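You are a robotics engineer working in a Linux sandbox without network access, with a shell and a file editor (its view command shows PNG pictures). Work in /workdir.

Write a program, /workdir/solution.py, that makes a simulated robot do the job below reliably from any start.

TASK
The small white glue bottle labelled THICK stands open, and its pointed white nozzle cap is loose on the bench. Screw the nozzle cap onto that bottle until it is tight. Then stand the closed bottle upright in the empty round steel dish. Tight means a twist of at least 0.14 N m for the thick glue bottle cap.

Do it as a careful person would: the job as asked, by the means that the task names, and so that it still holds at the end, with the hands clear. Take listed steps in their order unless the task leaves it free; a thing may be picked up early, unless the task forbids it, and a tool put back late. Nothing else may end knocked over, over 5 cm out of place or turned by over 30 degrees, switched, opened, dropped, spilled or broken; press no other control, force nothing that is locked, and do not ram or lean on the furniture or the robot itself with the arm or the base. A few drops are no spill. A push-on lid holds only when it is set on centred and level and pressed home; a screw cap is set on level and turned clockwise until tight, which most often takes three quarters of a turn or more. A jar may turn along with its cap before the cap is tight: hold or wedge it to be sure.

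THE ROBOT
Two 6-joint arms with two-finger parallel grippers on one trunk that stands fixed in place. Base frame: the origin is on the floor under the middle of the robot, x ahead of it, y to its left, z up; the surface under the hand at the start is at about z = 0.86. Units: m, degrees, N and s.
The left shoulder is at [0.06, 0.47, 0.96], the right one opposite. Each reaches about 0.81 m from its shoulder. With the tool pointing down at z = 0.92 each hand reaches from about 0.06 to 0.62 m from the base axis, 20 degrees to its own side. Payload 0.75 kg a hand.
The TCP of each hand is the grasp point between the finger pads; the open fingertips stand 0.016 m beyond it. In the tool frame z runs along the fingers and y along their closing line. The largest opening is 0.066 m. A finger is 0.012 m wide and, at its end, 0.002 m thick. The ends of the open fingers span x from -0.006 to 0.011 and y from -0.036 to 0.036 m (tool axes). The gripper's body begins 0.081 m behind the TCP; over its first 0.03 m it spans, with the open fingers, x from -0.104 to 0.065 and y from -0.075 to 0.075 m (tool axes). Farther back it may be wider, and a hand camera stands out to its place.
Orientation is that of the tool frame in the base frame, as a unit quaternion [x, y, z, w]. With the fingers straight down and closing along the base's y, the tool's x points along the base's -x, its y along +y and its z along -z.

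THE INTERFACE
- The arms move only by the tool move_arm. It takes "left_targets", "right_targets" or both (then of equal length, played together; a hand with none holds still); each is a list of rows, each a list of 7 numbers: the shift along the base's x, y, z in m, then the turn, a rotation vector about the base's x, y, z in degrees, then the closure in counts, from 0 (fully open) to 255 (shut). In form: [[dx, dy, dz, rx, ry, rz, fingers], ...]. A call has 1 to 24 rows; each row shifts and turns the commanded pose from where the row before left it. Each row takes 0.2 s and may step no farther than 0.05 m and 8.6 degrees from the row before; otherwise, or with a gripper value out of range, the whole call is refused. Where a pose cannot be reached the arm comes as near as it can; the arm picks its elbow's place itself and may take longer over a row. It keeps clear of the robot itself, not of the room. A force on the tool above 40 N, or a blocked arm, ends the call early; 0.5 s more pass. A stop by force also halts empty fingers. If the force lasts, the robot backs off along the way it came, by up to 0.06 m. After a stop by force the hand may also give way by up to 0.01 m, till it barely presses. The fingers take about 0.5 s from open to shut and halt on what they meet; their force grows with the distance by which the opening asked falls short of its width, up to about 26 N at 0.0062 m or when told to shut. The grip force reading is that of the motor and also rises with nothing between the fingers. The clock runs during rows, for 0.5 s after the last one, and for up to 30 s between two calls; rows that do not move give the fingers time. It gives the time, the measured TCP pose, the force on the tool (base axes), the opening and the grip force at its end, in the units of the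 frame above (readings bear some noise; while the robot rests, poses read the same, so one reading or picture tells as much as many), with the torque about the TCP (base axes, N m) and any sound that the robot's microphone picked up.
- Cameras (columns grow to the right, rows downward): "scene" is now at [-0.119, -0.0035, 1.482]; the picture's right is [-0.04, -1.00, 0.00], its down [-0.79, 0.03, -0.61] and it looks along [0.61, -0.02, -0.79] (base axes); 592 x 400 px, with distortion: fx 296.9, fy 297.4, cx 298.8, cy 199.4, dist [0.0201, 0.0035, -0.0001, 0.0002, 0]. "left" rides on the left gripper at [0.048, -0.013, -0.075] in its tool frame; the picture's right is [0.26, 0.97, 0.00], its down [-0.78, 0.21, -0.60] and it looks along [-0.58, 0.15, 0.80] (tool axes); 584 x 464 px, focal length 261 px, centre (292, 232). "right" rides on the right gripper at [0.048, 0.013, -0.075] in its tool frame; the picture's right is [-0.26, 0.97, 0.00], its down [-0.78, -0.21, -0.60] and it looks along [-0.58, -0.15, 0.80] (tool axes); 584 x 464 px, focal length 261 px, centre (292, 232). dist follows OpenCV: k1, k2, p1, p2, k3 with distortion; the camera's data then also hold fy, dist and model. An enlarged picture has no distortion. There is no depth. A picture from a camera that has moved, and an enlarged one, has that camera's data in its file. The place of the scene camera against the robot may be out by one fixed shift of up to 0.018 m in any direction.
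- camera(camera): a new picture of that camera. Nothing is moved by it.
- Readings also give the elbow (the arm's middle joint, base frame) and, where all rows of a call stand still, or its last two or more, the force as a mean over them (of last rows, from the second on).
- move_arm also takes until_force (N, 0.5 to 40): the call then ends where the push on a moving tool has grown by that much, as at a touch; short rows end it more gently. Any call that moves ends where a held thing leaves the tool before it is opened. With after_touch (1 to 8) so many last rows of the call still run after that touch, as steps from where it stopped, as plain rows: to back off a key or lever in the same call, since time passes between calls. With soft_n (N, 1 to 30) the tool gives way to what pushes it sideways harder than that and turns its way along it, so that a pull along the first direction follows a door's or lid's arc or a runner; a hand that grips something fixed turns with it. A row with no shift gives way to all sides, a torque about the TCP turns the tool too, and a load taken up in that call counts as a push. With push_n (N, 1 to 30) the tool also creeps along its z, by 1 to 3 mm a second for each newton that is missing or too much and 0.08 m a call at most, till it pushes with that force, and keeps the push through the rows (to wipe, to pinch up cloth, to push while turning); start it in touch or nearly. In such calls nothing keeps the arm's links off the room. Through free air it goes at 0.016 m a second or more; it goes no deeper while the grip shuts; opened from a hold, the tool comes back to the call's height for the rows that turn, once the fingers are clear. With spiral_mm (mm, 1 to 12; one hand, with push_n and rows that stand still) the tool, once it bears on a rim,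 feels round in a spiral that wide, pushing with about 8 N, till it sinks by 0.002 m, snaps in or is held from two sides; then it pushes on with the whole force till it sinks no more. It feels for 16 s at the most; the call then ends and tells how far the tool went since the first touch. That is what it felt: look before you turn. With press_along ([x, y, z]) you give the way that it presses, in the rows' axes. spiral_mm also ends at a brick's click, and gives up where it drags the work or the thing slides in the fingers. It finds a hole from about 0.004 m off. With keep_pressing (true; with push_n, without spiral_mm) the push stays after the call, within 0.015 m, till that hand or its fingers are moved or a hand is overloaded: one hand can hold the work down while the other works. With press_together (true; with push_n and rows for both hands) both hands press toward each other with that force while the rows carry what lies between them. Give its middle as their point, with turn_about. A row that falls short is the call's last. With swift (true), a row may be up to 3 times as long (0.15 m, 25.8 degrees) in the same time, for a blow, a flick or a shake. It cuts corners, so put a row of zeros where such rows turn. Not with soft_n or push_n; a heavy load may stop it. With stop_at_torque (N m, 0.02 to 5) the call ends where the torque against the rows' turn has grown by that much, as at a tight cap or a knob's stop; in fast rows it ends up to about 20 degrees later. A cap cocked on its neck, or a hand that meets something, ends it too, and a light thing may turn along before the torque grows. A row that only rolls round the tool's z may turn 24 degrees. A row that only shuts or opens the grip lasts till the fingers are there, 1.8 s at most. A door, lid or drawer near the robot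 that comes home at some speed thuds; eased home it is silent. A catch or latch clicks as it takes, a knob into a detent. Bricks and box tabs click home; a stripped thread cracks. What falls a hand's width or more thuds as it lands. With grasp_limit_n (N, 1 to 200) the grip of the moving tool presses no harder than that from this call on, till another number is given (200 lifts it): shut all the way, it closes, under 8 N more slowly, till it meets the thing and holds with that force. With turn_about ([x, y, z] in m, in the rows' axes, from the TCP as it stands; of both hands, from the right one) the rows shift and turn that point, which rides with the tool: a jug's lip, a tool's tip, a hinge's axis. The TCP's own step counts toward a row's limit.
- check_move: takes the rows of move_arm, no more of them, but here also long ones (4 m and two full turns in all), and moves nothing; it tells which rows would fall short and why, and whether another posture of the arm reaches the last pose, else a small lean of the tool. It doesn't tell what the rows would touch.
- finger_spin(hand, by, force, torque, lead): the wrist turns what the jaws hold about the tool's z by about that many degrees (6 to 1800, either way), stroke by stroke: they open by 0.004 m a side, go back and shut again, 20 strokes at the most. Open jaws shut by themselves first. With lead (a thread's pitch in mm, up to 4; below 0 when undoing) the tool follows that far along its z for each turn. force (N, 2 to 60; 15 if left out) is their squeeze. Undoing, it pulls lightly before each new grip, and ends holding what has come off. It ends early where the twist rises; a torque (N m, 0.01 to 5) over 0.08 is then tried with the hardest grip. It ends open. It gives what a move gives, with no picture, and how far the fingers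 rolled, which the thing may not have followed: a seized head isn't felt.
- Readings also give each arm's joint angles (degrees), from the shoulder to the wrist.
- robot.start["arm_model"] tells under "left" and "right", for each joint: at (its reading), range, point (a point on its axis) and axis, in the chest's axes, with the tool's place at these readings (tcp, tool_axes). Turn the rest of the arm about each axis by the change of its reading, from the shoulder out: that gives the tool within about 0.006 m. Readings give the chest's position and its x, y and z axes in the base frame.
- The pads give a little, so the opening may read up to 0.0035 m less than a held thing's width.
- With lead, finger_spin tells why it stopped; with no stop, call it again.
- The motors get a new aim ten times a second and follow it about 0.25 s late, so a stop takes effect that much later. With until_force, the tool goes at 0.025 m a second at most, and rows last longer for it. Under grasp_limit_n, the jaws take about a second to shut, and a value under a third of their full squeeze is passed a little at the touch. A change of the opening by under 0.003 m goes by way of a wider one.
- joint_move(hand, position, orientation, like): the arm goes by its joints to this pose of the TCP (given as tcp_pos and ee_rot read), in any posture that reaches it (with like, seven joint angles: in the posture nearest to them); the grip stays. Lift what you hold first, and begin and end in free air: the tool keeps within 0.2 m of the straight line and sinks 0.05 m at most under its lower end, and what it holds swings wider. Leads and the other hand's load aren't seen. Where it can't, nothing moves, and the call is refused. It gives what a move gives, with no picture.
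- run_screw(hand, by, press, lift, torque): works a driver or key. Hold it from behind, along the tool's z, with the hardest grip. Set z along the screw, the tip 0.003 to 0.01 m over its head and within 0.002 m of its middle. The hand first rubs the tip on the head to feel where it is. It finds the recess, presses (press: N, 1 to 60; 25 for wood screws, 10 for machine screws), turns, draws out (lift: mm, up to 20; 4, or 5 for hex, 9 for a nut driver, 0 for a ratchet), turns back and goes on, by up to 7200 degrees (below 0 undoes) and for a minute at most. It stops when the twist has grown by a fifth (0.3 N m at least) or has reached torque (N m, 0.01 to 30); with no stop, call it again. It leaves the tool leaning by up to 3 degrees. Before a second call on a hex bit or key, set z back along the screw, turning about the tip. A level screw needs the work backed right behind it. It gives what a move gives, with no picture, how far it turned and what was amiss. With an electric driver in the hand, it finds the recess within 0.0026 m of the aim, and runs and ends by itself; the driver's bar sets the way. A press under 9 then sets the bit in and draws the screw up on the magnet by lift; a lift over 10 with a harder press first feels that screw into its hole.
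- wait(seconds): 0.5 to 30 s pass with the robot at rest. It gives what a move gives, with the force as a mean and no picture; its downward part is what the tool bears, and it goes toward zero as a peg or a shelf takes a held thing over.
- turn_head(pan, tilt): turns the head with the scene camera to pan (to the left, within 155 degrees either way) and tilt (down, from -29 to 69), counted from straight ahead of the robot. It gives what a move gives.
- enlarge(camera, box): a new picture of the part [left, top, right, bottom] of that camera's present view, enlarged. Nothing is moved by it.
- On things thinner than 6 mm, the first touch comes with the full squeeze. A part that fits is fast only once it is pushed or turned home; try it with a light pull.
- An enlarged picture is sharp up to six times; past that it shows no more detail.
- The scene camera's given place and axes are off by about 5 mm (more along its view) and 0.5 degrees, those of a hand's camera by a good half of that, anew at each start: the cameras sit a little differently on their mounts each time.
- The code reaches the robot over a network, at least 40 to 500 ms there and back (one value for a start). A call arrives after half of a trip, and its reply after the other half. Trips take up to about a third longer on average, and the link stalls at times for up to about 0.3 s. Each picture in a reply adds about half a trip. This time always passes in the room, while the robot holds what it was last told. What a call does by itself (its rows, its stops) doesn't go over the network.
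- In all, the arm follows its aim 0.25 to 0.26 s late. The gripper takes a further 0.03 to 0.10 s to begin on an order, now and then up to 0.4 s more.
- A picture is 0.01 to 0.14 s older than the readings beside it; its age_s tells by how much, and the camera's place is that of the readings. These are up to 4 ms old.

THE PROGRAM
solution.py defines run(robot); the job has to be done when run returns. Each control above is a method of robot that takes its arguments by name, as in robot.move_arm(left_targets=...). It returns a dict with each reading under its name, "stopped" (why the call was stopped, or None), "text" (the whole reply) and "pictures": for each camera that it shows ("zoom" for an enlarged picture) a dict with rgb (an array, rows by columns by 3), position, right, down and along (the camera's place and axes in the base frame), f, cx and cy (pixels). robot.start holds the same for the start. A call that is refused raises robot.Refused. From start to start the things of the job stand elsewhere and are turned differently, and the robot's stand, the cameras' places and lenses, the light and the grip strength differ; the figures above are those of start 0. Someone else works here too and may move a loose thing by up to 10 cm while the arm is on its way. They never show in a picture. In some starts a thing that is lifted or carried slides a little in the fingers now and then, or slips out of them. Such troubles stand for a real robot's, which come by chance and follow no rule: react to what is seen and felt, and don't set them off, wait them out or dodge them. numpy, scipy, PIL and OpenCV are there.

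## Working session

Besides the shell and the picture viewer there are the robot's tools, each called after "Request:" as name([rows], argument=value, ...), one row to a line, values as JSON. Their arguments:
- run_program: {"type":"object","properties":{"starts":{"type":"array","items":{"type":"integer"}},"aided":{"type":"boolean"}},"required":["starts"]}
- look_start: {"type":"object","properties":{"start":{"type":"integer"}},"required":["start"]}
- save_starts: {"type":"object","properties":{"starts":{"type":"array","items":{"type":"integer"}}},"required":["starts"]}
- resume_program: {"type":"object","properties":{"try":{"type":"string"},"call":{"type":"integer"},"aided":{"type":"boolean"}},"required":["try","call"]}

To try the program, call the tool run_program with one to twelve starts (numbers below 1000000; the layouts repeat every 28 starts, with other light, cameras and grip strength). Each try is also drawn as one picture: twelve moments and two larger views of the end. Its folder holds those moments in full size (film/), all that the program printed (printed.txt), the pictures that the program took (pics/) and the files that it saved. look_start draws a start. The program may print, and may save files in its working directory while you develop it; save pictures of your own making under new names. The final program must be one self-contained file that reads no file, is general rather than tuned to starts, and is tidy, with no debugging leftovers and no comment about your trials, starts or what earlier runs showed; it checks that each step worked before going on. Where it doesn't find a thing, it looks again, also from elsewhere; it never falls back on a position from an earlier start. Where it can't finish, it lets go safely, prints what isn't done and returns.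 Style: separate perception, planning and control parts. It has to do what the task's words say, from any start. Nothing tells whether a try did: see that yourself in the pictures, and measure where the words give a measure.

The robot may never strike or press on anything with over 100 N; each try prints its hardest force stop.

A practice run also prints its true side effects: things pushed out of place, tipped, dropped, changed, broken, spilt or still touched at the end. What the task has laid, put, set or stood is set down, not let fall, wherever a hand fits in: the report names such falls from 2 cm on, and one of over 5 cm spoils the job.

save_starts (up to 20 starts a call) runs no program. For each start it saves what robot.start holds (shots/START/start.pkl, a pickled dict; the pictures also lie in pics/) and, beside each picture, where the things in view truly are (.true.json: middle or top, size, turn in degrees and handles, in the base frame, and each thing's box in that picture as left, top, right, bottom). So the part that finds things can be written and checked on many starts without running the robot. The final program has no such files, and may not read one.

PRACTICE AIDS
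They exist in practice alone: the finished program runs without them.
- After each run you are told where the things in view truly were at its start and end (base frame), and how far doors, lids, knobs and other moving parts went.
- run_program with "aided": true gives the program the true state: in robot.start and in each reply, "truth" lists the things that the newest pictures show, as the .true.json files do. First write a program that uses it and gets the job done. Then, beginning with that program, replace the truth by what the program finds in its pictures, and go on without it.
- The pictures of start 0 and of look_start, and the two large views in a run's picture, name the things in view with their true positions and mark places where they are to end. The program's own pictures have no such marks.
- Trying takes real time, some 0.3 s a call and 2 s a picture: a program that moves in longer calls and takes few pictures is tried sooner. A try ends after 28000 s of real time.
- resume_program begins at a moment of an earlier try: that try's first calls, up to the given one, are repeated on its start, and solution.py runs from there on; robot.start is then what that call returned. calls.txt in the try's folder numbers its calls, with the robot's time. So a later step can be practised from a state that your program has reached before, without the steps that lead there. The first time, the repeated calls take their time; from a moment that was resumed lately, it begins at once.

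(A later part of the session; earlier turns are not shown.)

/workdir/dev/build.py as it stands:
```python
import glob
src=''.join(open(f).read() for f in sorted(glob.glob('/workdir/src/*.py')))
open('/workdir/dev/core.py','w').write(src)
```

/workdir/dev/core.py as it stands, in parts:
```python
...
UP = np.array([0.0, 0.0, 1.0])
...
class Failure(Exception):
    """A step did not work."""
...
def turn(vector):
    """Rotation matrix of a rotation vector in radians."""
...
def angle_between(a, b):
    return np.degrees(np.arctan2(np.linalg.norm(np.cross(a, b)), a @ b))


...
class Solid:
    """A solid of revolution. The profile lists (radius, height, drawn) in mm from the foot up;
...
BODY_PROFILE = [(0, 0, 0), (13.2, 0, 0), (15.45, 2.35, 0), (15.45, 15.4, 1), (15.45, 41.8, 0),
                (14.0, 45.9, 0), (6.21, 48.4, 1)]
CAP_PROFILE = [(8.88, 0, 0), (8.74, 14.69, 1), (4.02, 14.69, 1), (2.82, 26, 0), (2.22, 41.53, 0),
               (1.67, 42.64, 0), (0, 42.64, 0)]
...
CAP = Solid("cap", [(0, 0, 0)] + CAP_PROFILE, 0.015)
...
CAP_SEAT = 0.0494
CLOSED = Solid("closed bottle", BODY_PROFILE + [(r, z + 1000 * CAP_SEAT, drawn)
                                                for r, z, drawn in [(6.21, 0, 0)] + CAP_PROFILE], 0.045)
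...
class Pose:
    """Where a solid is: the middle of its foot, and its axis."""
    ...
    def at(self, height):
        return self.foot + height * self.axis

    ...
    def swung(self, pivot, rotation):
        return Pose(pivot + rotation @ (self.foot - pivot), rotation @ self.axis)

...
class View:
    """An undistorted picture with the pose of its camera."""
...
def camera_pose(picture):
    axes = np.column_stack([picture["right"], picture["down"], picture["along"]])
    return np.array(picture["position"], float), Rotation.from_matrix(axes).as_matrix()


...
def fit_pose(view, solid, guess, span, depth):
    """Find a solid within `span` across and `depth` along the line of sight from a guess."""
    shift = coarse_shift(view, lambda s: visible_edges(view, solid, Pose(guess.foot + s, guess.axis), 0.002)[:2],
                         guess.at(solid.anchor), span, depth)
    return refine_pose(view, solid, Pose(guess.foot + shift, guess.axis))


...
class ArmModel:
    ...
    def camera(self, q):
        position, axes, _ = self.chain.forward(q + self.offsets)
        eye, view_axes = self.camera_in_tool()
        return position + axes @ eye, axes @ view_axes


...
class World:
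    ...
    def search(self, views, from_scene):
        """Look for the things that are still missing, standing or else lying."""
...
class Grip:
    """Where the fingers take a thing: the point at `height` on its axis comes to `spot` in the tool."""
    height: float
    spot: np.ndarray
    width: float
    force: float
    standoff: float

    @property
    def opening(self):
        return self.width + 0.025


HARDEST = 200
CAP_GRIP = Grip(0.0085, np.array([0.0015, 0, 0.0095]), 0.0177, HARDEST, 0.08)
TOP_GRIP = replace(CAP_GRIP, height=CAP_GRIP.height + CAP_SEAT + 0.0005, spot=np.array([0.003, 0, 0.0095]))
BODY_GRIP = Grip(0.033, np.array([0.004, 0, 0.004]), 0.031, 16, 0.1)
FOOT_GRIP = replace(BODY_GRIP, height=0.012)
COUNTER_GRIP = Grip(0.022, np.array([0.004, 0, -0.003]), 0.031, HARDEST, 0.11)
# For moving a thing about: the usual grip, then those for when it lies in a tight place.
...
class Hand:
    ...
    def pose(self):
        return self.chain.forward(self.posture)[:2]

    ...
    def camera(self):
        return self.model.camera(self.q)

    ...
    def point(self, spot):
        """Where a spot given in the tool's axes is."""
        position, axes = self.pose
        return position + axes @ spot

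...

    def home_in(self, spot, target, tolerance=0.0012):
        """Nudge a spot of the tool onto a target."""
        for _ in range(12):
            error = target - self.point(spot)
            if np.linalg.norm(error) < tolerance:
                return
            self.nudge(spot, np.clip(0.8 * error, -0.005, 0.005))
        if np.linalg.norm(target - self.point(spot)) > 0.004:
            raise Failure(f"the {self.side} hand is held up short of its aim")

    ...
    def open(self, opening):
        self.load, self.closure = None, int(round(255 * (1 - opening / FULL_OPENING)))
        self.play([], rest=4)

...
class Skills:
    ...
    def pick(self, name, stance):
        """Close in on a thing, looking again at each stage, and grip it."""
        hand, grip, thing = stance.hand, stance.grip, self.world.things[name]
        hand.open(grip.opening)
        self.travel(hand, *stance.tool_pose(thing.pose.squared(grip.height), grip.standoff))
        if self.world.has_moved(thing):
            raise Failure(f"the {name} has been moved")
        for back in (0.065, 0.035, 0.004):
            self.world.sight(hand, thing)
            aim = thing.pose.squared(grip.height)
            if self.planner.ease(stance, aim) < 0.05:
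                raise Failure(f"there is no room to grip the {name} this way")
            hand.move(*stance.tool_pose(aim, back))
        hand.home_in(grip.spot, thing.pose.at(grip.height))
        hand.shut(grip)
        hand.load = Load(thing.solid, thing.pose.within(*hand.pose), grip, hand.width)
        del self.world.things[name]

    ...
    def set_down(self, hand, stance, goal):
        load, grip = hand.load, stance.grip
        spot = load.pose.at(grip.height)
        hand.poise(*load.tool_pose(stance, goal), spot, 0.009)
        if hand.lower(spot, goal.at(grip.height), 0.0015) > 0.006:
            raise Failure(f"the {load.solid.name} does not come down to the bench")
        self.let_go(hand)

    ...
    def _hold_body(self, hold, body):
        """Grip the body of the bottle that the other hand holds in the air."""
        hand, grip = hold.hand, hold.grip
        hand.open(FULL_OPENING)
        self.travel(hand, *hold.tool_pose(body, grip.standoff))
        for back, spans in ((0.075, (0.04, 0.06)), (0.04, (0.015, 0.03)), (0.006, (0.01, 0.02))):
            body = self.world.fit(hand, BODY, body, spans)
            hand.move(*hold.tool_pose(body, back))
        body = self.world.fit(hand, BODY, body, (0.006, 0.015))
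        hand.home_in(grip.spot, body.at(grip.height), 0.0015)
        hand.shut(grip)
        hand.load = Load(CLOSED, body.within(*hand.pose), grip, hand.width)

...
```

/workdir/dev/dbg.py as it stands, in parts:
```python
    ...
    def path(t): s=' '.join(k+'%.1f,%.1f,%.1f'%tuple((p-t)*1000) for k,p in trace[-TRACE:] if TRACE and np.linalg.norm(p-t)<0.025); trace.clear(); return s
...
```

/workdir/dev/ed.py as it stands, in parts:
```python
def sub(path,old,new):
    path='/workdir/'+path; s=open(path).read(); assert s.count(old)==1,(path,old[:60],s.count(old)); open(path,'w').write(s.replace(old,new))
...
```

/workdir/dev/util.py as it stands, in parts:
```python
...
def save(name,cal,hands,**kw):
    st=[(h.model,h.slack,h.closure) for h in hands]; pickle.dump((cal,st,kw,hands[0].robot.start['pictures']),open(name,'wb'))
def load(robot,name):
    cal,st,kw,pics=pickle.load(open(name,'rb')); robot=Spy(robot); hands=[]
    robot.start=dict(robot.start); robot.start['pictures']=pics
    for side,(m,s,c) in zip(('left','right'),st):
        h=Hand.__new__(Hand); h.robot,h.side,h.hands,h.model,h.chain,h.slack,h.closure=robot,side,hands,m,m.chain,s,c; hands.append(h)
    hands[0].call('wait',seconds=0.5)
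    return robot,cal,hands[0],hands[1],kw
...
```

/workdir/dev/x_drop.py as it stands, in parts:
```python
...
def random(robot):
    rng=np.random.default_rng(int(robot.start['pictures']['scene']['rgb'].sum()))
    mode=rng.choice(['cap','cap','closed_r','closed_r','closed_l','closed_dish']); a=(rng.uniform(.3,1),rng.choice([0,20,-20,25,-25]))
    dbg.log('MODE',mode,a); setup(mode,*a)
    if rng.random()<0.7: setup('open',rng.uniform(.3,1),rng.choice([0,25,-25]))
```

Request:
run_program(starts=[101], aided=true)

```text
start 101: the program ran to its end; ended at 397 s after 272 calls; force stops 0; side effects: none; picture: runs/041_start101/film.png
truly, at the start (base frame, m): thick glue bottle middle [0.443, -0.035, 0.889], turned 110.0 degrees; screw dish top [0.449, 0.189, 0.862], turned -118.0 degrees; thick glue bottle cap middle [0.45, -0.13, 0.881], turned -90.0 degrees; steel screw dish middle [0.449, 0.189, 0.869], turned -118.0 degrees; green battery middle [0.61, -0.135, 0.887], turned -90.0 degrees; black spare pickup middle [0.64, -0.21, 0.873], turned -90.0 degrees
truly, at the end (base frame, m): thick glue bottle middle [0.449, 0.187, 0.893], turned -148.0 degrees; screw dish top [0.449, 0.189, 0.862], turned -118.0 degrees; thick glue bottle cap middle [0.449, 0.187, 0.935], turned 79.0 degrees; pickup screw middle [0.61, 0.491, 0.865], turned -90.0 degrees; pickup screw middle [0.61, 0.521, 0.865], turned -90.0 degrees; steel screw dish middle [0.449, 0.189, 0.869], turned -118.0 degrees; guitar bridge middle [0.645, 0.485, 0.869], turned -10.0 degrees; felt oil pad middle [0.635, 0.68, 0.877], turned -90.0 degrees; pickup selector switch middle [0.7, 0.316, 0.967], turned to -0.0 degrees (shut -22.0, open 22.0); green buffing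 compound bar middle [0.703, 0.432, 0.871], turned -84.0 degrees; soldering iron cord middle [0.71, -0.475, 0.868]; soldering iron middle [0.741, -0.335, 0.904], turned 0.0 degrees; old toothbrush middle [0.715, 0.58, 0.871], turned -88.0 degrees; black spare pickup middle [0.64, -0.21, 0.873], turned -90.0 degrees
truly, parts that move: pickup selector switch turns from -22 (shut) to 22 (open) degrees: -0 at the start, -0 to -0 on the way, -0 at the end; tailpiece turns from 0 (shut) to 110 (open) degrees: -0 at the start, -0 to -0 on the way, -0 at the end; bass thumbwheel turns from 0 (shut) to 360 (open) degrees: 0 at the start, 0 to 0 on the way, 0 at the end; treble thumbwheel turns from 0 (shut) to 360 (open) degrees: 0 at the start, 0 to 0 on the way, 0 at the end
Beginning anew: the right camera does not show the bottle where it should be.
The cap is turned to a twist of 0.25 N m.
Done: the bottle is closed tight and stands in the dish.
calls 272 real 515 s cpu 23
```

```bash
cd /workdir; ls runs/040_start101/pics/*.png | sed 's/.*\///' | tr '\n' ' '; echo; sed -n 160,197p runs/040_start101/calls.txt | tr '\n' ';'; echo; cat dev/mont.py; sed -n 68,110p runs/041_start101/log.txt | cut -c1-250
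```

```text
000_left.png 000_right.png 000_scene.png 002_scene.png 007_zoom.png 011_zoom.png 012_zoom.png 013_zoom.png 014_zoom.png 018_zoom.png 020_zoom.png 022_zoom.png 025_zoom.png 041_zoom.png 060_zoom.png 061_zoom.png 062_zoom.png 068_zoom.png 069_zoom.png 071_zoom.png 074_zoom.png 081_zoom.png 083_zoom.png 084_zoom.png 086_zoom.png 087_zoom.png 106_zoom.png 111_zoom.png 115_zoom.png 117_zoom.png 119_zoom.png 121_zoom.png 122_zoom.png 143_zoom.png 149_zoom.png 208_zoom.png 214_zoom.png 224_zoom.png 242_zoom.png 243_zoom.png 244_zoom.png 247_zoom.png 249_zoom.png 251_zoom.png 253_zoom.png 272_zoom.png 273_zoom.png 274_zoom.png 278_zoom.png 279_zoom.png 281_zoom.png 283_zoom.png 296_zoom.png 297_zoom.png 298_zoom.png 314_zoom.png 315_zoom.png 316_zoom.png 
160 237.3 s move_arm;161 238.3 s move_arm;162 239.4 s move_arm;163 240.4 s move_arm;164 241.5 s move_arm;165 242.6 s move_arm;166 243.6 s move_arm;167 244.6 s move_arm;168 245.7 s move_arm;169 246.8 s move_arm;170 248.0 s move_arm;171 249.1 s move_arm;172 250.1 s move_arm;173 251.2 s move_arm;174 252.2 s move_arm;175 253.4 s move_arm;176 254.5 s move_arm;177 257.2 s move_arm;178 257.6 s enlarge;179 259.5 s move_arm;180 260.7 s move_arm;181 262.0 s move_arm;182 263.3 s move_arm;183 263.6 s enlarge;184 266.7 s move_arm;185 268.6 s move_arm;186 271.6 s move_arm;187 276.7 s move_arm;188 279.5 s move_arm;189 285.2 s move_arm;190 288.7 s move_arm;191 290.1 s move_arm;192 290.4 s enlarge;193 292.4 s move_arm;194 293.6 s move_arm;195 294.9 s move_arm;196 296.2 s move_arm;197 297.5 s move_arm;
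import sys
from PIL import Image, ImageDraw
def mont(files,out,cols=3,scale=1.0,crop=None):
    ims=[Image.open(f).convert('RGB') for f in files]
    if crop: ims=[i.crop(crop) for i in ims]
    ims=[i.resize((int(i.width*scale),int(i.height*scale)),Image.LANCZOS) for i in ims]
    w=max(i.width for i in ims);h=max(i.height for i in ims)
    rows=(len(ims)+cols-1)//cols
    W=Image.new('RGB',(w*min(cols,len(ims)),h*rows))
    for k,(i,f) in enumerate(zip(ims,files)):
        d=ImageDraw.Draw(i); d.text((3,3),'/'.join(f.replace('/pics','').split('/')[-2:]),fill=(255,255,0))
        W.paste(i,((k%cols)*w,(k//cols)*h))
    W.save(out)
if __name__=='__main__':
    mont(sys.argv[4:],sys.argv[1],int(sys.argv[2]),float(sys.argv[3]))
[129 t191.5] home_in [0.62 0.15 0.25]
[130 t]   fit closed bottle span 0.01 q 0.81 share 0.82 shift [-0.39 -0.39 -1.72] dtilt 0.1 err [ 1.29 -2.85  0.74] truetilt 41
[138 t202.2] home_in [-0.1   0.26  0.03]
[139 t]   fit closed bottle span 0.01 q 0.79 share 0.82 shift [-0.5  -0.56 -1.88] dtilt 0.1 err [ 0.78 -3.41  0.85] truetilt 41
[142 t206.8] home_in [-0.47  0.33  0.69]
[143 t209.4] shut right w 16.2 f 20.0
[144 t] _grip_cap_anew free: 16 -5 5 -4 -7 -5 -0 -5 -6 3 -4 2 | q6 -85 cap at [ 2.88 -0.28  9.01] axis [-0.02 -0.   -1.  ] yaw cap -82.0 bot -125.0
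[196 t] _stroke 0.248: -5 -6 1 -7 -6 5 -6 -4 -5 -5 2 15 -4 11 -1 10 -4 15 -7 7 8 -5 15 -6 -1 -4 19 -4 15 -8 3 -1 11 8 3 -4 15 7 15 14 26 22 22 19 20 24 36 20 20 26 26 | q6 100 yaw cap 108.0 bot -130.0
[198 t]   fit closed bottle span 0.01 q 0.85 share 0.93 shift [-4.79 -1.3  -4.25] dtilt 1.4 err [ 1.18 -1.73 -0.96] truetilt 41
[202 t272.6] home_in [0.32 0.26 0.44]
[203 t]   fit closed bottle span 0.01 q 0.83 share 0.94 shift [ 0.5   0.55 -0.45] dtilt 0.2 err [ 1.64 -1.16 -0.42] truetilt 41
[204 t276.0] shut right w 16.6 f 18.9
[205 t] _grip_cap_anew free:  | q6 91 cap at [ 2.76  0.61 10.31] axis [-0.  0. -1.] yaw cap 108.0 bot -131.0
[209 t287.9] travel left to [ 329.57  470.   1050.  ] miss [-1.27 -0.9   4.1 ] q [  0. -17. 109.  -0.  88.   0.]
[213 t300.9] travel right to [386.88 -60.84 958.71] miss [-0.6   0.85 -4.94] q [  52.   36.   57.   -1.   87. -160.]
[214 t]   fit closed bottle span 0.008 q 0.92 share 0.83 shift [-0.29  0.6   0.25] dtilt 0.5 err [-0.44 -0.77 -0.71] truetilt 0
[214 t] sight_load foot [ 2.84  0.25 68.55] axis [-0.   -0.01 -1.  ] w 16.6
[224 t314.3] lower [ 0.41 -0.04 -0.4 ] <n-0.0,-0.7,7.6 n0.6,-0.1,7.8 n0.0,-1.0,3.2 n-0.0,0.5,2.4 n-0.6,-0.2,-0.1 n-0.4,0.1,-0.1 n-0.3,0.1,-0.6 n-0.1,-0.1,-0.5 n0.4,-0.0,-0.4> tilt 1.4 F [10.3, 11.8, 3.6]
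[228 t329.9] travel right to [ 329.57 -470.   1050.  ] miss [-1.62  1.7   1.62] q [  1. -17. 110.  -2.  87.  -1.]
[228 t329.9] --- survey
[231 t] _best_find dish up=True dish 0.92 [447.33 190.31] [0. 0. 1.] err [-1.67  1.31 -0.25] truetilt 0
[231 t] _best_find bottle up=True closed bottle 0.69 [390.03 -59.05] [0. 0. 1.] err [-0.97 -1.05  0.  ] truetilt 0
[231 t] transfer left slant 60 ease 1.00 goal [0.45 0.19 0.86] [0. 0. 1.]
[233 t340.2] travel left to [365.76 -17.02 985.07] miss [4.24 0.12 1.03] q [57. 25. 74.  2. 51. -4.]
[234 t] _best_find closed bottle up=True closed bottle 0.69 [389.76 -58.5 ] [0. 0. 1.] err [-1.24 -0.5   0.  ] truetilt 0
[235 t]   fit closed bottle span 0.05 q 0.97 share 1.00 shift [-0.05 -1.93  2.15] dtilt 3.2 err [-0.14 -2.87  2.17] truetilt 0
[235 t] sight mark 9 cost 21 off [-0.64 -0.01  0.03  1.75  1.09  2.25] err [-3.6   0.87 -0.16] truetilt 0
[237 t]   fit closed bottle span 0.015 q 0.98 share 1.00 shift [ 0.11 -0.76  0.11] dtilt 0.1 err [-3.51  0.13 -0.05] truetilt 0
[237 t] sight mark 9 cost 23 off [-0.84  0.09  0.    2.23  0.95  1.37] err [-2.88  0.15 -0.51] truetilt 0
[239 t]   fit closed bottle span 0.015 q 0.97 share 1.00 shift [ 0.64 -0.6  -0.23] dtilt 0.1 err [-2.25 -0.43 -0.74] truetilt 0
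[239 t] sight mark 9 cost 25 off [-0.84  0.18 -0.05  2.13  0.83  1.61] err [-2.01 -0.44 -0.97] truetilt 0
[248 t359.0] home_in [-0.12 -0.83  0.31]
[249 t362.1] shut left w 29.4 f 15.7
[249 t362.1] pick bottle slant 60 ease 1.00 w 29.4 foot [20.43 -1.25 32.56]
[251 t367.3] travel left to [447.98 192.38 949.45] miss [-2.11 -3.65  4.28] q [ 46.  12. 101. -31.  47.  59.]
[252 t]   fit closed bottle span 0.008 q 0.87 share 0.93 shift [-1.2   1.43  0.23] dtilt 0.6 err [-2.51 -0.99 -0.48] truetilt 1
[252 t] sight_load foot [21.32  0.55 32.16] axis [-0.51 -0.01 -0.86] w 28.7
[253 t] _best_find dish up=True dish 0.81 [446.43 191.27] [0. 0. 1.] err [-2.57  2.27 -0.25] truetilt 0
[265 t383.9] lower [ 2.26 -0.76  1.28] <n2.0,-3.9,10.0 n2.0,-4.1,9.1 n0.2,-0.7,4.9 n-0.1,-0.1,3.5 n0.2,0.6,1.6 n0.5,0.5,1.6 n1.7,-0.6,1.5 n2.4,-0.8,1.3 n2.3,-0.8,1.3> tilt 0.7 F [10.1, -10.9, 13.0]
[269 t395.4] travel left to [ 328.99  470.   1050.  ] miss [-1.19 -2.56  2.37] q [  1. -18. 110.  -2.  87.  -1.]
[269 t395.4] --- survey
[272 t] _best_find dish up=True dish 0.82 [446.96 190.97] [0. 0. 1.] err [-2.04  1.97 -0.25] truetilt 0
[272 t] _best_find bottle up=True closed bottle 0.74 [451.88 191.84] [0. 0. 1.] err [ 2.88  4.84 -4.  ] truetilt 0
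```

```bash
cd /workdir; cat > solution.py <<'EOF'
import numpy as np
from PIL import Image
def run(robot):
    s=robot.start
    print({k:v for k,v in s.items() if k.startswith('left_')})
    for c in ('left','scene'):
        r=robot.camera(camera=c); Image.fromarray(r['pictures'][c]['rgb']).save(f'my_{c}.png')
    print([(t.get('name'),t.get('middle') or t.get('centre')) for t in r.get('truth',[]) if 'glue' in str(t.get('name'))])
EOF
```

```text
(no output)
```

Request:
resume_program(try="040_start101", call=231, aided=true)

```text
start 101: the program ran to its end; ended at 351 s after 2 calls; force stops 0; side effects: none; picture: runs/042_start101/film.png
truly, at the start (base frame, m): thick glue bottle middle [0.443, -0.035, 0.889], turned 110.0 degrees; screw dish top [0.449, 0.189, 0.862], turned -118.0 degrees; thick glue bottle cap middle [0.45, -0.13, 0.881], turned -90.0 degrees; steel screw dish middle [0.449, 0.189, 0.869], turned -118.0 degrees; green battery middle [0.61, -0.135, 0.887], turned -90.0 degrees; black spare pickup middle [0.64, -0.21, 0.873], turned -90.0 degrees
truly, at the end (base frame, m): thick glue bottle middle [0.394, -0.191, 0.889], turned 72.0 degrees; screw dish top [0.449, 0.189, 0.862], turned -118.0 degrees; thick glue bottle cap middle [0.441, -0.012, 0.881], turned 55.0 degrees; green battery middle [0.61, -0.135, 0.887], turned -90.0 degrees; steel screw dish middle [0.449, 0.189, 0.869], turned -118.0 degrees; black spare pickup middle [0.64, -0.21, 0.873], turned -90.0 degrees; tailpiece middle [0.8, -0.01, 0.966], turned to -0.0 degrees (shut 0.0, open 110.0); soldering iron cord middle [0.71, -0.475, 0.868]; soldering iron middle [0.741, -0.335, 0.904], turned 0.0 degrees; red test probe middle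 [0.771, -0.236, 0.868], turned 180.0 degrees; black test probe middle [0.765, -0.258, 0.868], turned 180.0 degrees; soldering iron stand middle [0.73, -0.335, 0.889], turned -90.0 degrees
truly, parts that move: pickup selector switch turns from -22 (shut) to 22 (open) degrees: -0 at the start, -0 to -0 on the way, -0 at the end; tailpiece turns from 0 (shut) to 110 (open) degrees: -0 at the start, -0 to -0 on the way, -0 at the end; bass thumbwheel turns from 0 (shut) to 360 (open) degrees: 0 at the start, 0 to 0 on the way, 0 at the end; top tool chest drawer slides from 0 (shut) to 375 (open) mm: 0 at the start, 0 to 0 on the way, 0 at the end; treble thumbwheel turns from 0 (shut) to 360 (open) degrees: 0 at the start, 0 to 0 on the way, 0 at the end
{'left_tcp_pos': [0.3896, -0.0631, 0.8994], 'left_ee_rot': [0.504, 0.82, -0.118, 0.244], 'left_force': [-3.7, 8.9, 1.3], 'left_moment': [-0.39, -0.14, 0.03], 'left_width': 0.0561, 'left_grasp_force': 0.0, 'left_joint angles': [58.4, 39.0, 0.0, 67.7, -0.8, 41.9, -4.3], 'left_elbow': [0.1838, 0.272, 1.1551]}
[('thick glue bottle', [0.394, -0.191, 0.889]), ('thick glue bottle cap', [0.441, -0.012, 0.881])]
```

```bash
cd /workdir; cat > /tmp/e1.py <<'EOF'
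import sys; sys.path.insert(0,'/workdir/dev')
from ed import *
sub(C,'''    force: float
    standoff: float

    @property''','''    force: float
    standoff: float
    tolerance: float

    @property''')
sub(C,"0.0177, HARDEST, 0.08)","0.0177, HARDEST, 0.08, 0.0012)")
sub(C,"0.031, 16, 0.1)","0.031, 16, 0.1, 0.0022)")
sub(C,"0.031, HARDEST, 0.11)","0.031, HARDEST, 0.11, 0.0015)")
sub(E,"hand.home_in(grip.spot, thing.pose.at(grip.height))","hand.home_in(grip.spot, thing.pose.at(grip.height), grip.tolerance)")
sub(E,"hand.home_in(grip.spot, body.at(grip.height), 0.0015)","hand.home_in(grip.spot, body.at(grip.height), grip.tolerance)")
sub(D,"def home_in(self, spot, target, tolerance=0.0012):","def home_in(self, spot, target, tolerance):")
sub(D,"self.point(spot)) > 0.004:\n            raise Failure(f\"the {self.side} hand is held","self.point(spot)) > tolerance + 0.003:\n            raise Failure(f\"the {self.side} hand is held")
sub(E,"0.0015) > 0.006:","0.0015) > 0.01:")
EOF
python3 /tmp/e1.py; cat dev/ed.py | head -20; python3 dev/build.py
python3 - <<'EOF'
import re,glob,collections,numpy as np
m=collections.defaultdict(list); f=collections.defaultdict(list); hi=[]
for p in glob.glob('/workdir/runs/03[59]_*/log.txt')+glob.glob('/workdir/runs/041_*/log.txt'):
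    for l in open(p):
        r=re.search(r'_best_find (\w+( bottle)?) up=True (dish|cap|bottle|closed bottle) (0\.\d+)',l)
        if r: m[r.group(3)].append(float(r.group(4)))
        r=re.search(r'fit ([a-z ]+) span [\d.]+ q (\d\.\d+)',l)
        if r: f[r.group(1)].append(float(r.group(2)))
for d in (m,f):
    for k,v in d.items(): print(k,len(v),np.sort(v)[:10],np.median(v))
EOF
```

```text
def sub(path,old,new):
    path='/workdir/'+path; s=open(path).read(); assert s.count(old)==1,(path,old[:60],s.count(old)); open(path,'w').write(s.replace(old,new))
def between(path,a,b,new):
    path='/workdir/'+path; s=open(path).read(); i=s.index(a); j=s.index(b,i) if b else len(s); open(path,'w').write(s[:i]+new+s[j:])
dish 123 [0.65 0.67 0.69 0.71 0.72 0.72 0.72 0.73 0.73 0.74] 0.88
bottle 86 [0.53 0.64 0.65 0.65 0.66 0.66 0.66 0.66 0.66 0.66] 0.71
cap 72 [0.72 0.75 0.75 0.76 0.77 0.77 0.77 0.78 0.78 0.78] 0.81
closed bottle 73 [0.51 0.52 0.59 0.61 0.62 0.62 0.63 0.63 0.63 0.64] 0.71
bottle 128 [0.07 0.14 0.2  0.24 0.26 0.29 0.3  0.37 0.43 0.43] 0.94
cap 134 [0.75 0.76 0.79 0.8  0.8  0.8  0.81 0.82 0.82 0.83] 0.93
body 131 [0.64 0.65 0.67 0.69 0.69 0.7  0.7  0.71 0.71 0.72] 0.81
closed bottle 297 [0.26 0.28 0.28 0.31 0.31 0.32 0.32 0.33 0.33 0.34] 0.88
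dish 23 [0.45 0.56 0.56 0.57 0.58 0.58 0.59 0.59 0.6  0.6 ] 0.61Traceback (most recent call last):
  File "/tmp/e1.py", line 3, in <module>
    sub(C,'''    force: float
        ^
NameError: name 'C' is not defined
```

```bash
cd /workdir; echo "A,P,B,C,D,E=['src/'+n+'.py' for n in 'a_geo b_perc b_scene c_plan d_ctrl e_job'.split()]" >> dev/ed.py; python3 /tmp/e1.py && python3 dev/build.py; grep -nE -B2 "_best_find .* up=True (closed )?bottle 0\.5" runs/03[59]_*/log.txt | cut -c1-190; echo; grep -hE -A3 "fit closed bottle span [0-9.]+ q 0\.[234]" runs/039_*/log.txt | cut -c1-150 | head -24
```

```text
runs/035_start12/log.txt-9-[12 t] transfer right slant 45 ease 0.81 goal [ 0.47 -0.16  0.86] [0. 0. 1.]
runs/035_start12/log.txt-10-[14 t28.9] travel right to [481.65 -18.15 969.37] miss [ 2.55 -0.85  4.73] q [ 55.  33.  70. -38.  47.  59.]
runs/035_start12/log.txt:11:[15 t] _best_find bottle up=True bottle 0.53 [547.67   0.51] [0. 0. 1.] err [30.67  3.51 -0.25] truetilt 0
--
runs/035_start6/log.txt-66-[168 t] transfer left slant 75 ease 1.00 goal [0.27 0.14 0.86] [0. 0. 1.]
runs/035_start6/log.txt-67-[172 t203.4] travel left to [290.24   0.95 994.49] miss [-0.34 -0.25 -3.89] q [64. 23. 72. -1. 70.  5.]
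runs/035_start6/log.txt:68:[173 t] _best_find closed bottle up=True closed bottle 0.52 [301.14 -18.08] [0. 0. 1.] err [ 4.14 -4.08  0.  ] truetilt 0
--
runs/039_start29/log.txt-68-[190 t] transfer left slant 60 ease 0.99 goal [0.4  0.25 0.86] [0. 0. 1.]
runs/039_start29/log.txt-69-[193 t240.3] travel left to [308.91  -3.91 985.07] miss [5.09 2.01 1.93] q [ 65.  18.  85. -13.  49.  27.]
runs/039_start29/log.txt:70:[194 t] _best_find closed bottle up=True closed bottle 0.51 [343.29 -38.63] [0. 0. 1.] err [ 0.29 -3.63  0.  ] truetilt 0
--
runs/039_start62/log.txt-66-[178 t] transfer left slant 75 ease 1.00 goal [0.26 0.15 0.86] [0. 0. 1.]
runs/039_start62/log.txt-67-[181 t262.1] travel left to [285.     3.28 994.49] miss [2.9  0.12 1.61] q [64. 22. 72. -1. 70.  4.]
runs/039_start62/log.txt:68:[182 t] _best_find closed bottle up=True closed bottle 0.59 [296.69 -16.82] [0. 0. 1.] err [ 1.69 -0.82  0.  ] truetilt 0

[117 t]   fit closed bottle span 0.01 q 0.44 share 0.93 shift [ 2.79 -6.01  7.96] dtilt 3.6 err [ 6.06 -6.89  3.09] truetilt 35
[117 t]   fit closed bottle span 0.01 q 0.81 share 1.00 shift [ 0.64 -1.42  6.61] dtilt 9.8 err [ 3.08 -0.68  2.2 ] truetilt 35
[120 t181.5] home_in [ 0.33 -0.04 -0.03]
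[121 t]   fit closed bottle span 0.01 q 0.79 share 1.00 shift [ 0.14 -0.05 -0.71] dtilt 0.1 err [ 3.2  -0.75  2.47] truetilt 35
--
[164 t]   fit closed bottle span 0.01 q 0.44 share 0.97 shift [1.19 4.86 6.51] dtilt 2.1 err [-5.48  5.93  0.34] truetilt 36
[164 t]   fit closed bottle span 0.01 q 0.34 share 0.96 shift [-0.47  2.56 12.96] dtilt 2.2 err [-6.73  4.43  5.97] truetilt 36
[164 t]   fit closed bottle span 0.01 q 0.38 share 1.00 shift [1.15 5.43 6.03] dtilt 0.7 err [-5.31  5.73 -0.1 ] truetilt 36
[164 t]   fit closed bottle span 0.01 q 0.38 share 0.98 shift [-0.82  2.42 12.07] dtilt 3.0 err [-7.13  4.65  4.53] truetilt 36
[164 t]   fit closed bottle span 0.01 q 0.32 share 0.89 shift [1.06 6.32 0.59] dtilt 0.8 err [-5.24  6.16 -4.88] truetilt 36
[164 t]   fit closed bottle span 0.01 q 0.36 share 1.00 shift [-2.16  5.09  2.18] dtilt 2.5 err [-8.    7.42 -6.12] truetilt 36
[164 t]   fit closed bottle span 0.01 q 0.26 share 0.87 shift [1.37 8.13 6.71] dtilt 0.2 err [-5.25  7.1   1.3 ] truetilt 36
[164 t]   fit closed bottle span 0.01 q 0.33 share 0.96 shift [-5.05  3.03  2.64] dtilt 1.7 err [-10.55   5.06  -6.62] truetilt 36
[165 t]   fit closed bottle span 0.02 q 0.50 share 0.67 shift [  1.55  28.85 -13.04] dtilt 3.9 err [ -3.6   29.39 -19.84] truetilt 36
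[165 t]   fit closed bottle span 0.02 q 0.45 share 0.90 shift [ 2.06 21.05 -7.06] dtilt 0.6 err [ -4.    21.85 -13.32] truetilt 36
[165 t]   fit closed bottle span 0.02 q 0.38 share 0.95 shift [-0.96  7.77 10.23] dtilt 0.7 err [-6.92  9.28  3.13] truetilt 36
[165 t]   fit closed bottle span 0.02 q 0.41 share 1.00 shift [0.16 4.61 6.05] dtilt 1.8 err [-5.77  4.7  -0.16] truetilt 36
[165 t]   fit closed bottle span 0.02 q 0.40 share 0.97 shift [-0.13  9.91  5.16] dtilt 2.5 err [-5.81 12.03 -2.28] truetilt 36
[165 t]   fit closed bottle span 0.02 q 0.33 share 0.90 shift [1.23 4.15 1.81] dtilt 0.8 err [-5.3   3.86 -4.03] truetilt 36
[165 t]   fit closed bottle span 0.02 q 0.45 share 0.71 shift [-5.92 20.   -2.39] dtilt 4.5 err [-11.65  20.39 -10.72] truetilt 36
[165 t]   fit closed bottle span 0.02 q 0.31 share 0.65 shift [ 2.61 37.32  0.41] dtilt 7.0 err [-3.22 36.43 -3.19] truetilt 36
[165 t]   fit closed bottle span 0.02 q 0.32 share 0.61 shift [-3.93 11.78 -8.58] dtilt 3.3 err [ -9.51  12.46 -17.52] truetilt 36
[172 t246.4] home_in [-0.76  0.48  0.22]
[173 t]   fit closed bottle span 0.01 q 0.52 share 0.99 shift [-0.68 -0.33 -0.32] dtilt 0.1 err [-5.86 -0.09  2.46] truetilt 36
```

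```bash
cd /workdir; f=$(grep -l "fit closed bottle span 0.02 q 0.50 share 0.67" runs/039_*/log.txt); echo $f; grep -nE "^\[(1[01][0-9]|1[6-9][0-9]) " $f | grep -vE "span 0.0[12] q 0.[234]" | cut -c1-260 | sed -n 8,40p; ls $(dirname $f) | grep -E "v.*(11[0-9]|16[0-9]|17[0-9])" | tr '\n' ' '; for g in runs/039_*/log.txt; do echo -n "$(grep -cE 'fit closed bottle span [0-9.]+ q 0\.[0-6]' $g) "; done
```

```text
runs/039_start71/log.txt
69:[106 t] sight mark 15 cost 26 off [-0.31 -0.11  0.26  1.42  0.83 -2.17] err [-4.56  2.48  0.24] truetilt 0
70:[108 t164.8] home_in [ 0.41  0.38 -1.  ]
71:[109 t167.7] shut right w 16.7 f 32.5
72:[109 t167.7] pick cap slant 90 ease 1.00 w 16.7 foot [ 0.96  0.18 18.71]
73:[111 t172.9] travel right to [371.18 -76.42 961.13] miss [-1.38 -0.76  5.11] q [ 52.  30.  65.  -1.  84. -88.]
74:[112 t]   fit cap span 0.008 q 0.88 share 0.84 shift [-0.2   0.81 -1.35] dtilt 0.4 err [-5.86  2.86 -1.51] truetilt 0
75:[112 t] sight_load foot [ 0.93 -0.18 19.14] axis [-0.01  0.   -1.  ] w 16.7
76:[113 t] _best_find bottle up=True bottle 0.69 [371.11 -78.13] [0. 0. 1.] err [-4.89  1.87 -0.25] truetilt 0
77:[114 t]   fit bottle span 0.015 q 0.91 share 0.83 shift [-1.29  0.39 -0.04] dtilt 0.3 err [-5.54  3.25 -0.37] truetilt 0
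78:[114 t] sight mark 14 cost 27 off [-0.37 -0.1   0.32  1.35  0.8  -2.16] err [-4.95  2.37 -0.6 ] truetilt 0
79:[116 t]   fit cap span 0.008 q 0.85 share 0.87 shift [ 0.06  0.   -0.15] dtilt 0.5 err [-4.27  2.04 -1.09] truetilt 1
80:[116 t] sight_load foot [ 0.89 -0.24 19.2 ] axis [ 0.    0.01 -1.  ] w 16.7
81:[117 t]   fit bottle span 0.015 q 0.90 share 0.69 shift [-0.06  0.17  0.1 ] dtilt 0.2 err [-5.    2.56 -0.51] truetilt 0
82:[117 t] sight mark 14 cost 27 off [-0.38 -0.08  0.31  1.33  0.8  -2.15] err [-4.86  2.35 -0.75] truetilt 0
99:[164 t]   fit closed bottle span 0.01 q 0.57 share 0.99 shift [ 1.54 -1.59  8.16] dtilt 3.8 err [-5.2   0.24  1.78] truetilt 36
108:[165 t]   fit closed bottle span 0.02 q 0.50 share 0.67 shift [  1.55  28.85 -13.04] dtilt 3.9 err [ -3.6   29.39 -19.84] truetilt 36
117:[172 t246.4] home_in [-0.76  0.48  0.22]
118:[173 t]   fit closed bottle span 0.01 q 0.52 share 0.99 shift [-0.68 -0.33 -0.32] dtilt 0.1 err [-5.86 -0.09  2.46] truetilt 36
127:[174 t]   fit closed bottle span 0.02 q 0.51 share 0.98 shift [-0.52  0.77 -1.1 ] dtilt 0.1 err [-5.75  0.99  1.66] truetilt 36
128:[174 t]   fit closed bottle span 0.02 q 0.50 share 0.93 shift [-0.78  7.18  1.17] dtilt 3.3 err [-6.22  5.    3.51] truetilt 36
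136:[175 t253.2] shut right w 16.5 f 32.6
137:[176 t] _grip_cap_anew free: 6 -5 5 2 1 -5 7 -1 -2 -5 1 -7 | q6 -88 cap at [2.29 0.08 9.31] axis [-0.  0. -1.] yaw cap 37.0 bot 26.0
v13_112_cap.jpg v14_114_bot.jpg v15_116_cap.jpg v16_117_bot.jpg v23_164_clo.jpg v24_164_clo.jpg v25_164_clo.jpg v26_164_clo.jpg v27_164_clo.jpg v28_164_clo.jpg v29_164_clo.jpg v30_164_clo.jpg v31_164_clo.jpg v32_165_clo.jpg v33_165_clo.jpg v34_165_clo.jpg v35_165_clo.jpg v36_165_clo.jpg v37_165_clo.jpg v38_165_clo.jpg v39_165_clo.jpg v40_165_clo.jpg v41_173_clo.jpg v42_173_clo.jpg v43_173_clo.jpg v44_173_clo.jpg v45_173_clo.jpg v46_173_clo.jpg v47_173_clo.jpg v48_173_clo.jpg v49_173_clo.jpg v50_174_clo.jpg v51_174_clo.jpg v52_174_clo.jpg v53_174_clo.jpg v54_174_clo.jpg v55_174_clo.jpg v56_174_clo.jpg v57_174_clo.jpg v58_174_clo.jpg 0 0 0 2 0 0 0 0 0 0 0 37 
```

```bash
cd /workdir; d=runs/039_start71; python3 dev/mont.py /tmp/m.png 3 0.75 $d/v23_164_clo.jpg $d/v32_165_clo.jpg $d/v41_173_clo.jpg; sed -n 137,150p $d/log.txt | cut -c1-330
```

```text
[176 t] _grip_cap_anew free: 6 -5 5 2 1 -5 7 -1 -2 -5 1 -7 | q6 -88 cap at [2.29 0.08 9.31] axis [-0.  0. -1.] yaw cap 37.0 bot 26.0
[227 t] _stroke 0.200: -2 22 3 1 -4 18 -3 -4 6 -3 20 17 4 -3 2 10 -1 1 -5 20 -2 7 -2 -3 4 -3 13 -5 11 0 -7 4 12 -4 10 4 6 26 23 18 11 25 15 11 21 15 36 21 18 17 | q6 94 yaw cap -134.0 bot 17.0
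[229 t]   fit closed bottle span 0.01 q 0.72 share 0.84 shift [ 0.59 -0.88  4.09] dtilt 0.9 err [-3.46  0.38 -0.51] truetilt 36
[241 t312.9] home_in [-0.69 -0.92 -1.9 ]
[242 t]   fit closed bottle span 0.01 q 0.77 share 0.83 shift [ 0.87  0.93 -0.87] dtilt 0.2 err [-3.64  0.33 -1.38] truetilt 36
[244 t315.5] home_in [ 0.43 -0.   -0.18]
[245 t]   fit closed bottle span 0.01 q 0.77 share 0.83 shift [-0.15  0.1   0.02] dtilt 0.1 err [-3.81  0.46 -0.35] truetilt 36
[252 t323.2] home_in [-0.37 -0.22  0.03]
[253 t325.7] shut right w 16.6 f 32.7
[254 t] _grip_cap_anew free:  | q6 90 cap at [ 3.39 -0.13  9.07] axis [-0.   -0.04 -1.  ] yaw cap -133.0 bot 16.0
[257 t335.6] travel left to [ 231.09  470.   1050.  ] miss [ 0.21 -2.3   2.7 ] q [  1. -36. 123.  -0.  93.   1.]
[259 t345.4] travel right to [289.02  -2.72 957.46] miss [-0.18  3.49  5.87] q [  64.   35.   56.   -1.   87. -159.]
[260 t]   fit closed bottle span 0.008 q 0.56 share 0.84 shift [-0.25  0.75 -0.24] dtilt 1.8 err [-5.    2.13  0.65] truetilt 1
[260 t]   fit closed bottle span 0.008 q 0.87 share 0.83 shift [-2.06 -1.28 -1.87] dtilt 9.1 err [-5.23  1.88 -0.89] truetilt 1
```

View /tmp/m.png

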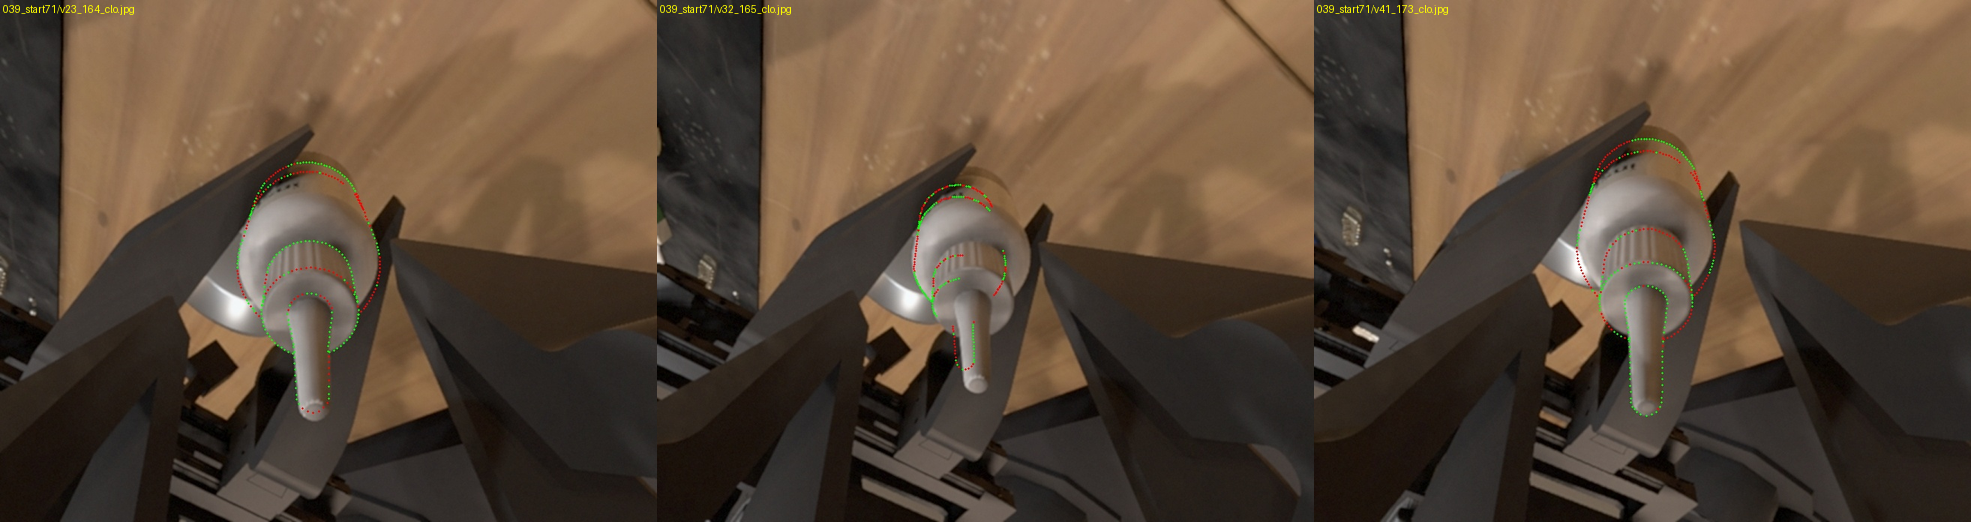

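```bash
cd /workdir; cat runs/039_start71/pics/$(ls runs/039_start71/pics | grep zoom.json | sed -n 40p); echo; cat > dev/t20.py <<'EOF'
import sys,glob,json,re; sys.path.insert(0,'/workdir/dev')
from core import *
from PIL import Image
def closed(up): return Solid("c", BODY_PROFILE + [(r, z + 1000*CAP_SEAT+up, d) for r, z, d in [(6.21, 0, 0)] + CAP_PROFILE], 0.045)
S=[closed(u) for u in (0,1,2,3,4)]
seat=np.array([0.048,0.013,-0.075]); A=Rotation.from_matrix(np.array([[-0.26,0.97,0],[-0.78,-0.21,-0.6],[-0.58,-0.15,0.8]]).T).as_matrix()
for d in sorted(glob.glob('/workdir/runs/039_*')+glob.glob('/workdir/runs/040_*')):
    zs=sorted(glob.glob(d+'/pics/*_zoom.json')); out=[]
    for z in zs:
        j=json.load(open(z))
        pos=np.array(j['position'])
        if not (pos[2]<1.2 and pos[1]<0.06): continue
        ax=camera_pose(j)[1]@A.T
        if not (0.7<-ax[2,2]<0.88 and ax[1,2]>0.4 and pos[2]>0.965): continue
        j['rgb']=np.array(Image.open(z[:-4]+'png').convert('RGB'))
        v=View(j,seat,A)
        qs=[]
        for s,u in zip(S,range(5)):
            g=Pose(np.array([0.003,0,0.0095+TOP_GRIP.height+u/1000]),-UP)
            qs.append(max(fit_pose(v,s,g.swung(g.at(0.06),turn(np.radians(a))),0.01,0.01)[1] for a in ([0,0,0],[5,0,0],[-5,0,0],[0,5,0],[0,-5,0])))
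        g=Pose(np.array([0.003,0,0.018]),-UP)
        qs.append(fit_pose(v,CAP,g,0.01,0.01)[1])
        out.append(z[-13:-10]+':'+' '.join('%.0f'%(100*q) for q in qs))
    print(d[-11:],' | '.join(out[:2]+out[-1:]),flush=True)
EOF
timeout 560 python3 dev/t20.py
```

```text
{"position": [0.3586, 0.1756, 0.9651], "right": [0.998, 0.0309, -0.0562], "down": [0.0541, 0.0648, 0.9964], "along": [0.0344, -0.9975, 0.0631], "f": 765.5, "cx": 284.7, "cy": 421.3, "age_s": 0.12}
039_start28 115:86 89 89 88 87 88 | 145:84 92 88 87 80 95 | 220:88 87 81 77 76 95
039_start29 066:84 85 84 81 80 83 | 102:82 88 87 86 82 90 | 189:83 74 69 66 63 86
039_start30 071:89 88 87 86 86 91 | 104:80 90 92 93 87 96 | 177:94 93 87 82 79 94
039_start32 108:85 87 87 86 86 89 | 141:82 89 88 83 81 92 | 210:86 81 78 74 71 91
039_start35 120:88 88 87 84 83 89 | 151:78 86 86 85 77 91 | 224:83 84 79 78 73 93
039_start40 163:84 84 82 81 80 84 | 193:84 88 87 83 80 89 | 264:82 74 71 69 68 85
039_start41 081:84 86 85 84 84 84 | 110:76 85 86 82 79 90 | 180:85 82 80 75 72 91
039_start46 118:81 79 78 77 70 80 | 149:76 82 84 78 75 84 | 218:78 73 71 70 68 77
039_start47 111:85 87 85 85 82 89 | 140:81 90 89 86 82 93 | 235:87 83 78 75 74 91
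039_start57 071:83 84 82 81 78 79 | 102:79 87 87 86 80 88 | 180:89 87 82 83 79 85
039_start62 077:84 85 88 87 83 86 | 106:77 84 85 84 75 90 | 183:90 88 83 83 76 90
039_start71 165:79 79 77 76 75 81 | 194:72 78 80 78 71 88 | 281:76 72 69 66 65 87
40_start100 085:87 88 89 89 89 86 | 116:75 85 86 83 80 92 | 205:87 83 81 78 74 95
40_start101 111:82 83 84 84 82 86 | 143:77 84 84 82 76 89 | 214:82 77 72 69 67 86
40_start102 120:81 84 84 81 80 84 | 152:82 87 84 81 78 91 | 215:83 80 76 72 70 89
```

```bash
cd /workdir; cat > dev/t21.py <<'EOF'
import sys,glob,json,re; sys.path.insert(0,'/workdir/dev')
from core import *
from PIL import Image
from multiprocessing import Pool
cv2.setNumThreads(1)
def closed(up): return Solid("c", BODY_PROFILE + [(r, z + 1000*CAP_SEAT+up, d) for r, z, d in [(6.21, 0, 0)] + CAP_PROFILE], 0.045)
HALF=closed(1.5)
seat=np.array([0.048,0.013,-0.075]); A=Rotation.from_matrix(np.array([[-0.26,0.97,0],[-0.78,-0.21,-0.6],[-0.58,-0.15,0.8]]).T).as_matrix()
T=[np.radians(a) for a in ([0,0,0],[5,0,0],[-5,0,0],[0,5,0],[0,-5,0])]
def job(c):
    z='/workdir/runs/%s/pics/%s_zoom.json'%c; j=json.load(open(z)); j['rgb']=np.array(Image.open(z[:-4]+'png').convert('RGB')); v=View(j,seat,A)
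    g=Pose(np.array([0.003,0,0.0095+TOP_GRIP.height+0.0015]),-UP)
    ref,q=max((fit_pose(v,HALF,g.swung(g.at(0.06),turn(a)),0.01,0.01) for a in T),key=lambda r:r[1])
    rng=np.random.default_rng(1); res={k:[] for k in ('closed','closed5','half','cap')}
    for i in range(12):
        g=ref.swung(ref.at(0.045),turn(np.radians(rng.normal(0,3.5,3)))); g.foot=g.foot+rng.uniform(-.007,.007,3)
        def rec(k,p,q,h): res[k].append((q,np.linalg.norm(p.at(h)-ref.at(0.0594))*1000,angle_between(p.axis,ref.axis)))
        fs=[fit_pose(v,CLOSED,g.swung(g.at(0.045),turn(a)),0.01,0.01) for a in T]
        rec('closed',*fs[0],0.0579); rec('closed5',*next((f for f in fs if f[1]>.7),max(fs,key=lambda f:f[1])),0.0579)
        rec('half',*fit_pose(v,HALF,g,0.01,0.01),0.0594)
        rec('cap',*fit_pose(v,CAP,Pose(g.at(0.0509),g.axis),0.01,0.01),0.0085)
    return c[0]+' '+' | '.join('%s sure %d qmin %.2f err %.1f/%.1f tilt %.1f/%.1f'%(k,sum(r[0]>.7 for r in x),min(r[0] for r in x),np.median([r[1] for r in x]),max(r[1] for r in x),np.median([r[2] for r in x]),max(r[2] for r in x)) for k,x in res.items())
if __name__=='__main__':
    for s in Pool(4).imap(job,[('039_start71','194'),('039_start46','149'),('039_start35','151'),('039_start41','110'),('040_start100','116'),('040_start101','143'),('039_start62','106'),('039_start30','104')]): print(s,flush=True)
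EOF
OMP_NUM_THREADS=1 OPENBLAS_NUM_THREADS=1 timeout 560 python3 dev/t21.py
```

```text
039_start71 closed sure 6 qmin 0.34 err 0.8/19.0 tilt 1.7/11.4 | closed5 sure 9 qmin 0.38 err 0.1/25.4 tilt 0.4/7.4 | half sure 8 qmin 0.35 err 0.0/16.8 tilt 0.0/10.3 | cap sure 11 qmin 0.50 err 0.4/1.1 tilt 0.3/11.2
039_start46 closed sure 11 qmin 0.37 err 0.6/16.1 tilt 0.5/12.1 | closed5 sure 11 qmin 0.42 err 0.6/3.5 tilt 0.5/8.1 | half sure 10 qmin 0.38 err 0.0/12.7 tilt 0.0/12.0 | cap sure 11 qmin 0.47 err 0.2/1.1 tilt 0.1/9.9
039_start35 closed sure 8 qmin 0.46 err 0.1/23.8 tilt 0.6/12.2 | closed5 sure 11 qmin 0.53 err 0.1/3.2 tilt 0.6/8.6 | half sure 9 qmin 0.46 err 0.0/12.2 tilt 0.0/13.0 | cap sure 11 qmin 0.56 err 0.3/1.1 tilt 0.2/10.9
039_start41 closed sure 9 qmin 0.44 err 0.2/24.3 tilt 0.5/12.6 | closed5 sure 11 qmin 0.47 err 0.1/18.7 tilt 0.5/11.6 | half sure 9 qmin 0.43 err 0.0/20.2 tilt 0.0/12.7 | cap sure 10 qmin 0.59 err 0.4/1.6 tilt 0.3/9.0
040_start100 closed sure 6 qmin 0.44 err 0.4/15.8 tilt 1.5/11.0 | closed5 sure 11 qmin 0.49 err 0.3/8.5 tilt 0.4/15.9 | half sure 8 qmin 0.41 err 0.0/12.4 tilt 0.0/11.3 | cap sure 11 qmin 0.57 err 0.2/1.8 tilt 0.2/14.3
040_start101 closed sure 9 qmin 0.40 err 0.3/22.1 tilt 0.5/12.5 | closed5 sure 11 qmin 0.44 err 0.3/3.9 tilt 0.5/9.9 | half sure 10 qmin 0.41 err 0.0/21.6 tilt 0.0/12.4 | cap sure 11 qmin 0.52 err 0.1/1.0 tilt 0.1/9.2
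039_start62 closed sure 5 qmin 0.40 err 0.5/24.3 tilt 2.3/14.9 | closed5 sure 8 qmin 0.40 err 0.1/24.3 tilt 0.5/14.9 | half sure 8 qmin 0.37 err 0.0/18.2 tilt 0.0/11.4 | cap sure 11 qmin 0.59 err 0.2/6.3 tilt 0.3/10.8
039_start30 closed sure 10 qmin 0.44 err 0.4/20.6 tilt 0.9/11.3 | closed5 sure 11 qmin 0.55 err 0.4/17.4 tilt 0.9/8.3 | half sure 10 qmin 0.44 err 0.0/18.2 tilt 0.0/12.2 | cap sure 11 qmin 0.56 err 0.4/1.3 tilt 0.4/10.3
```

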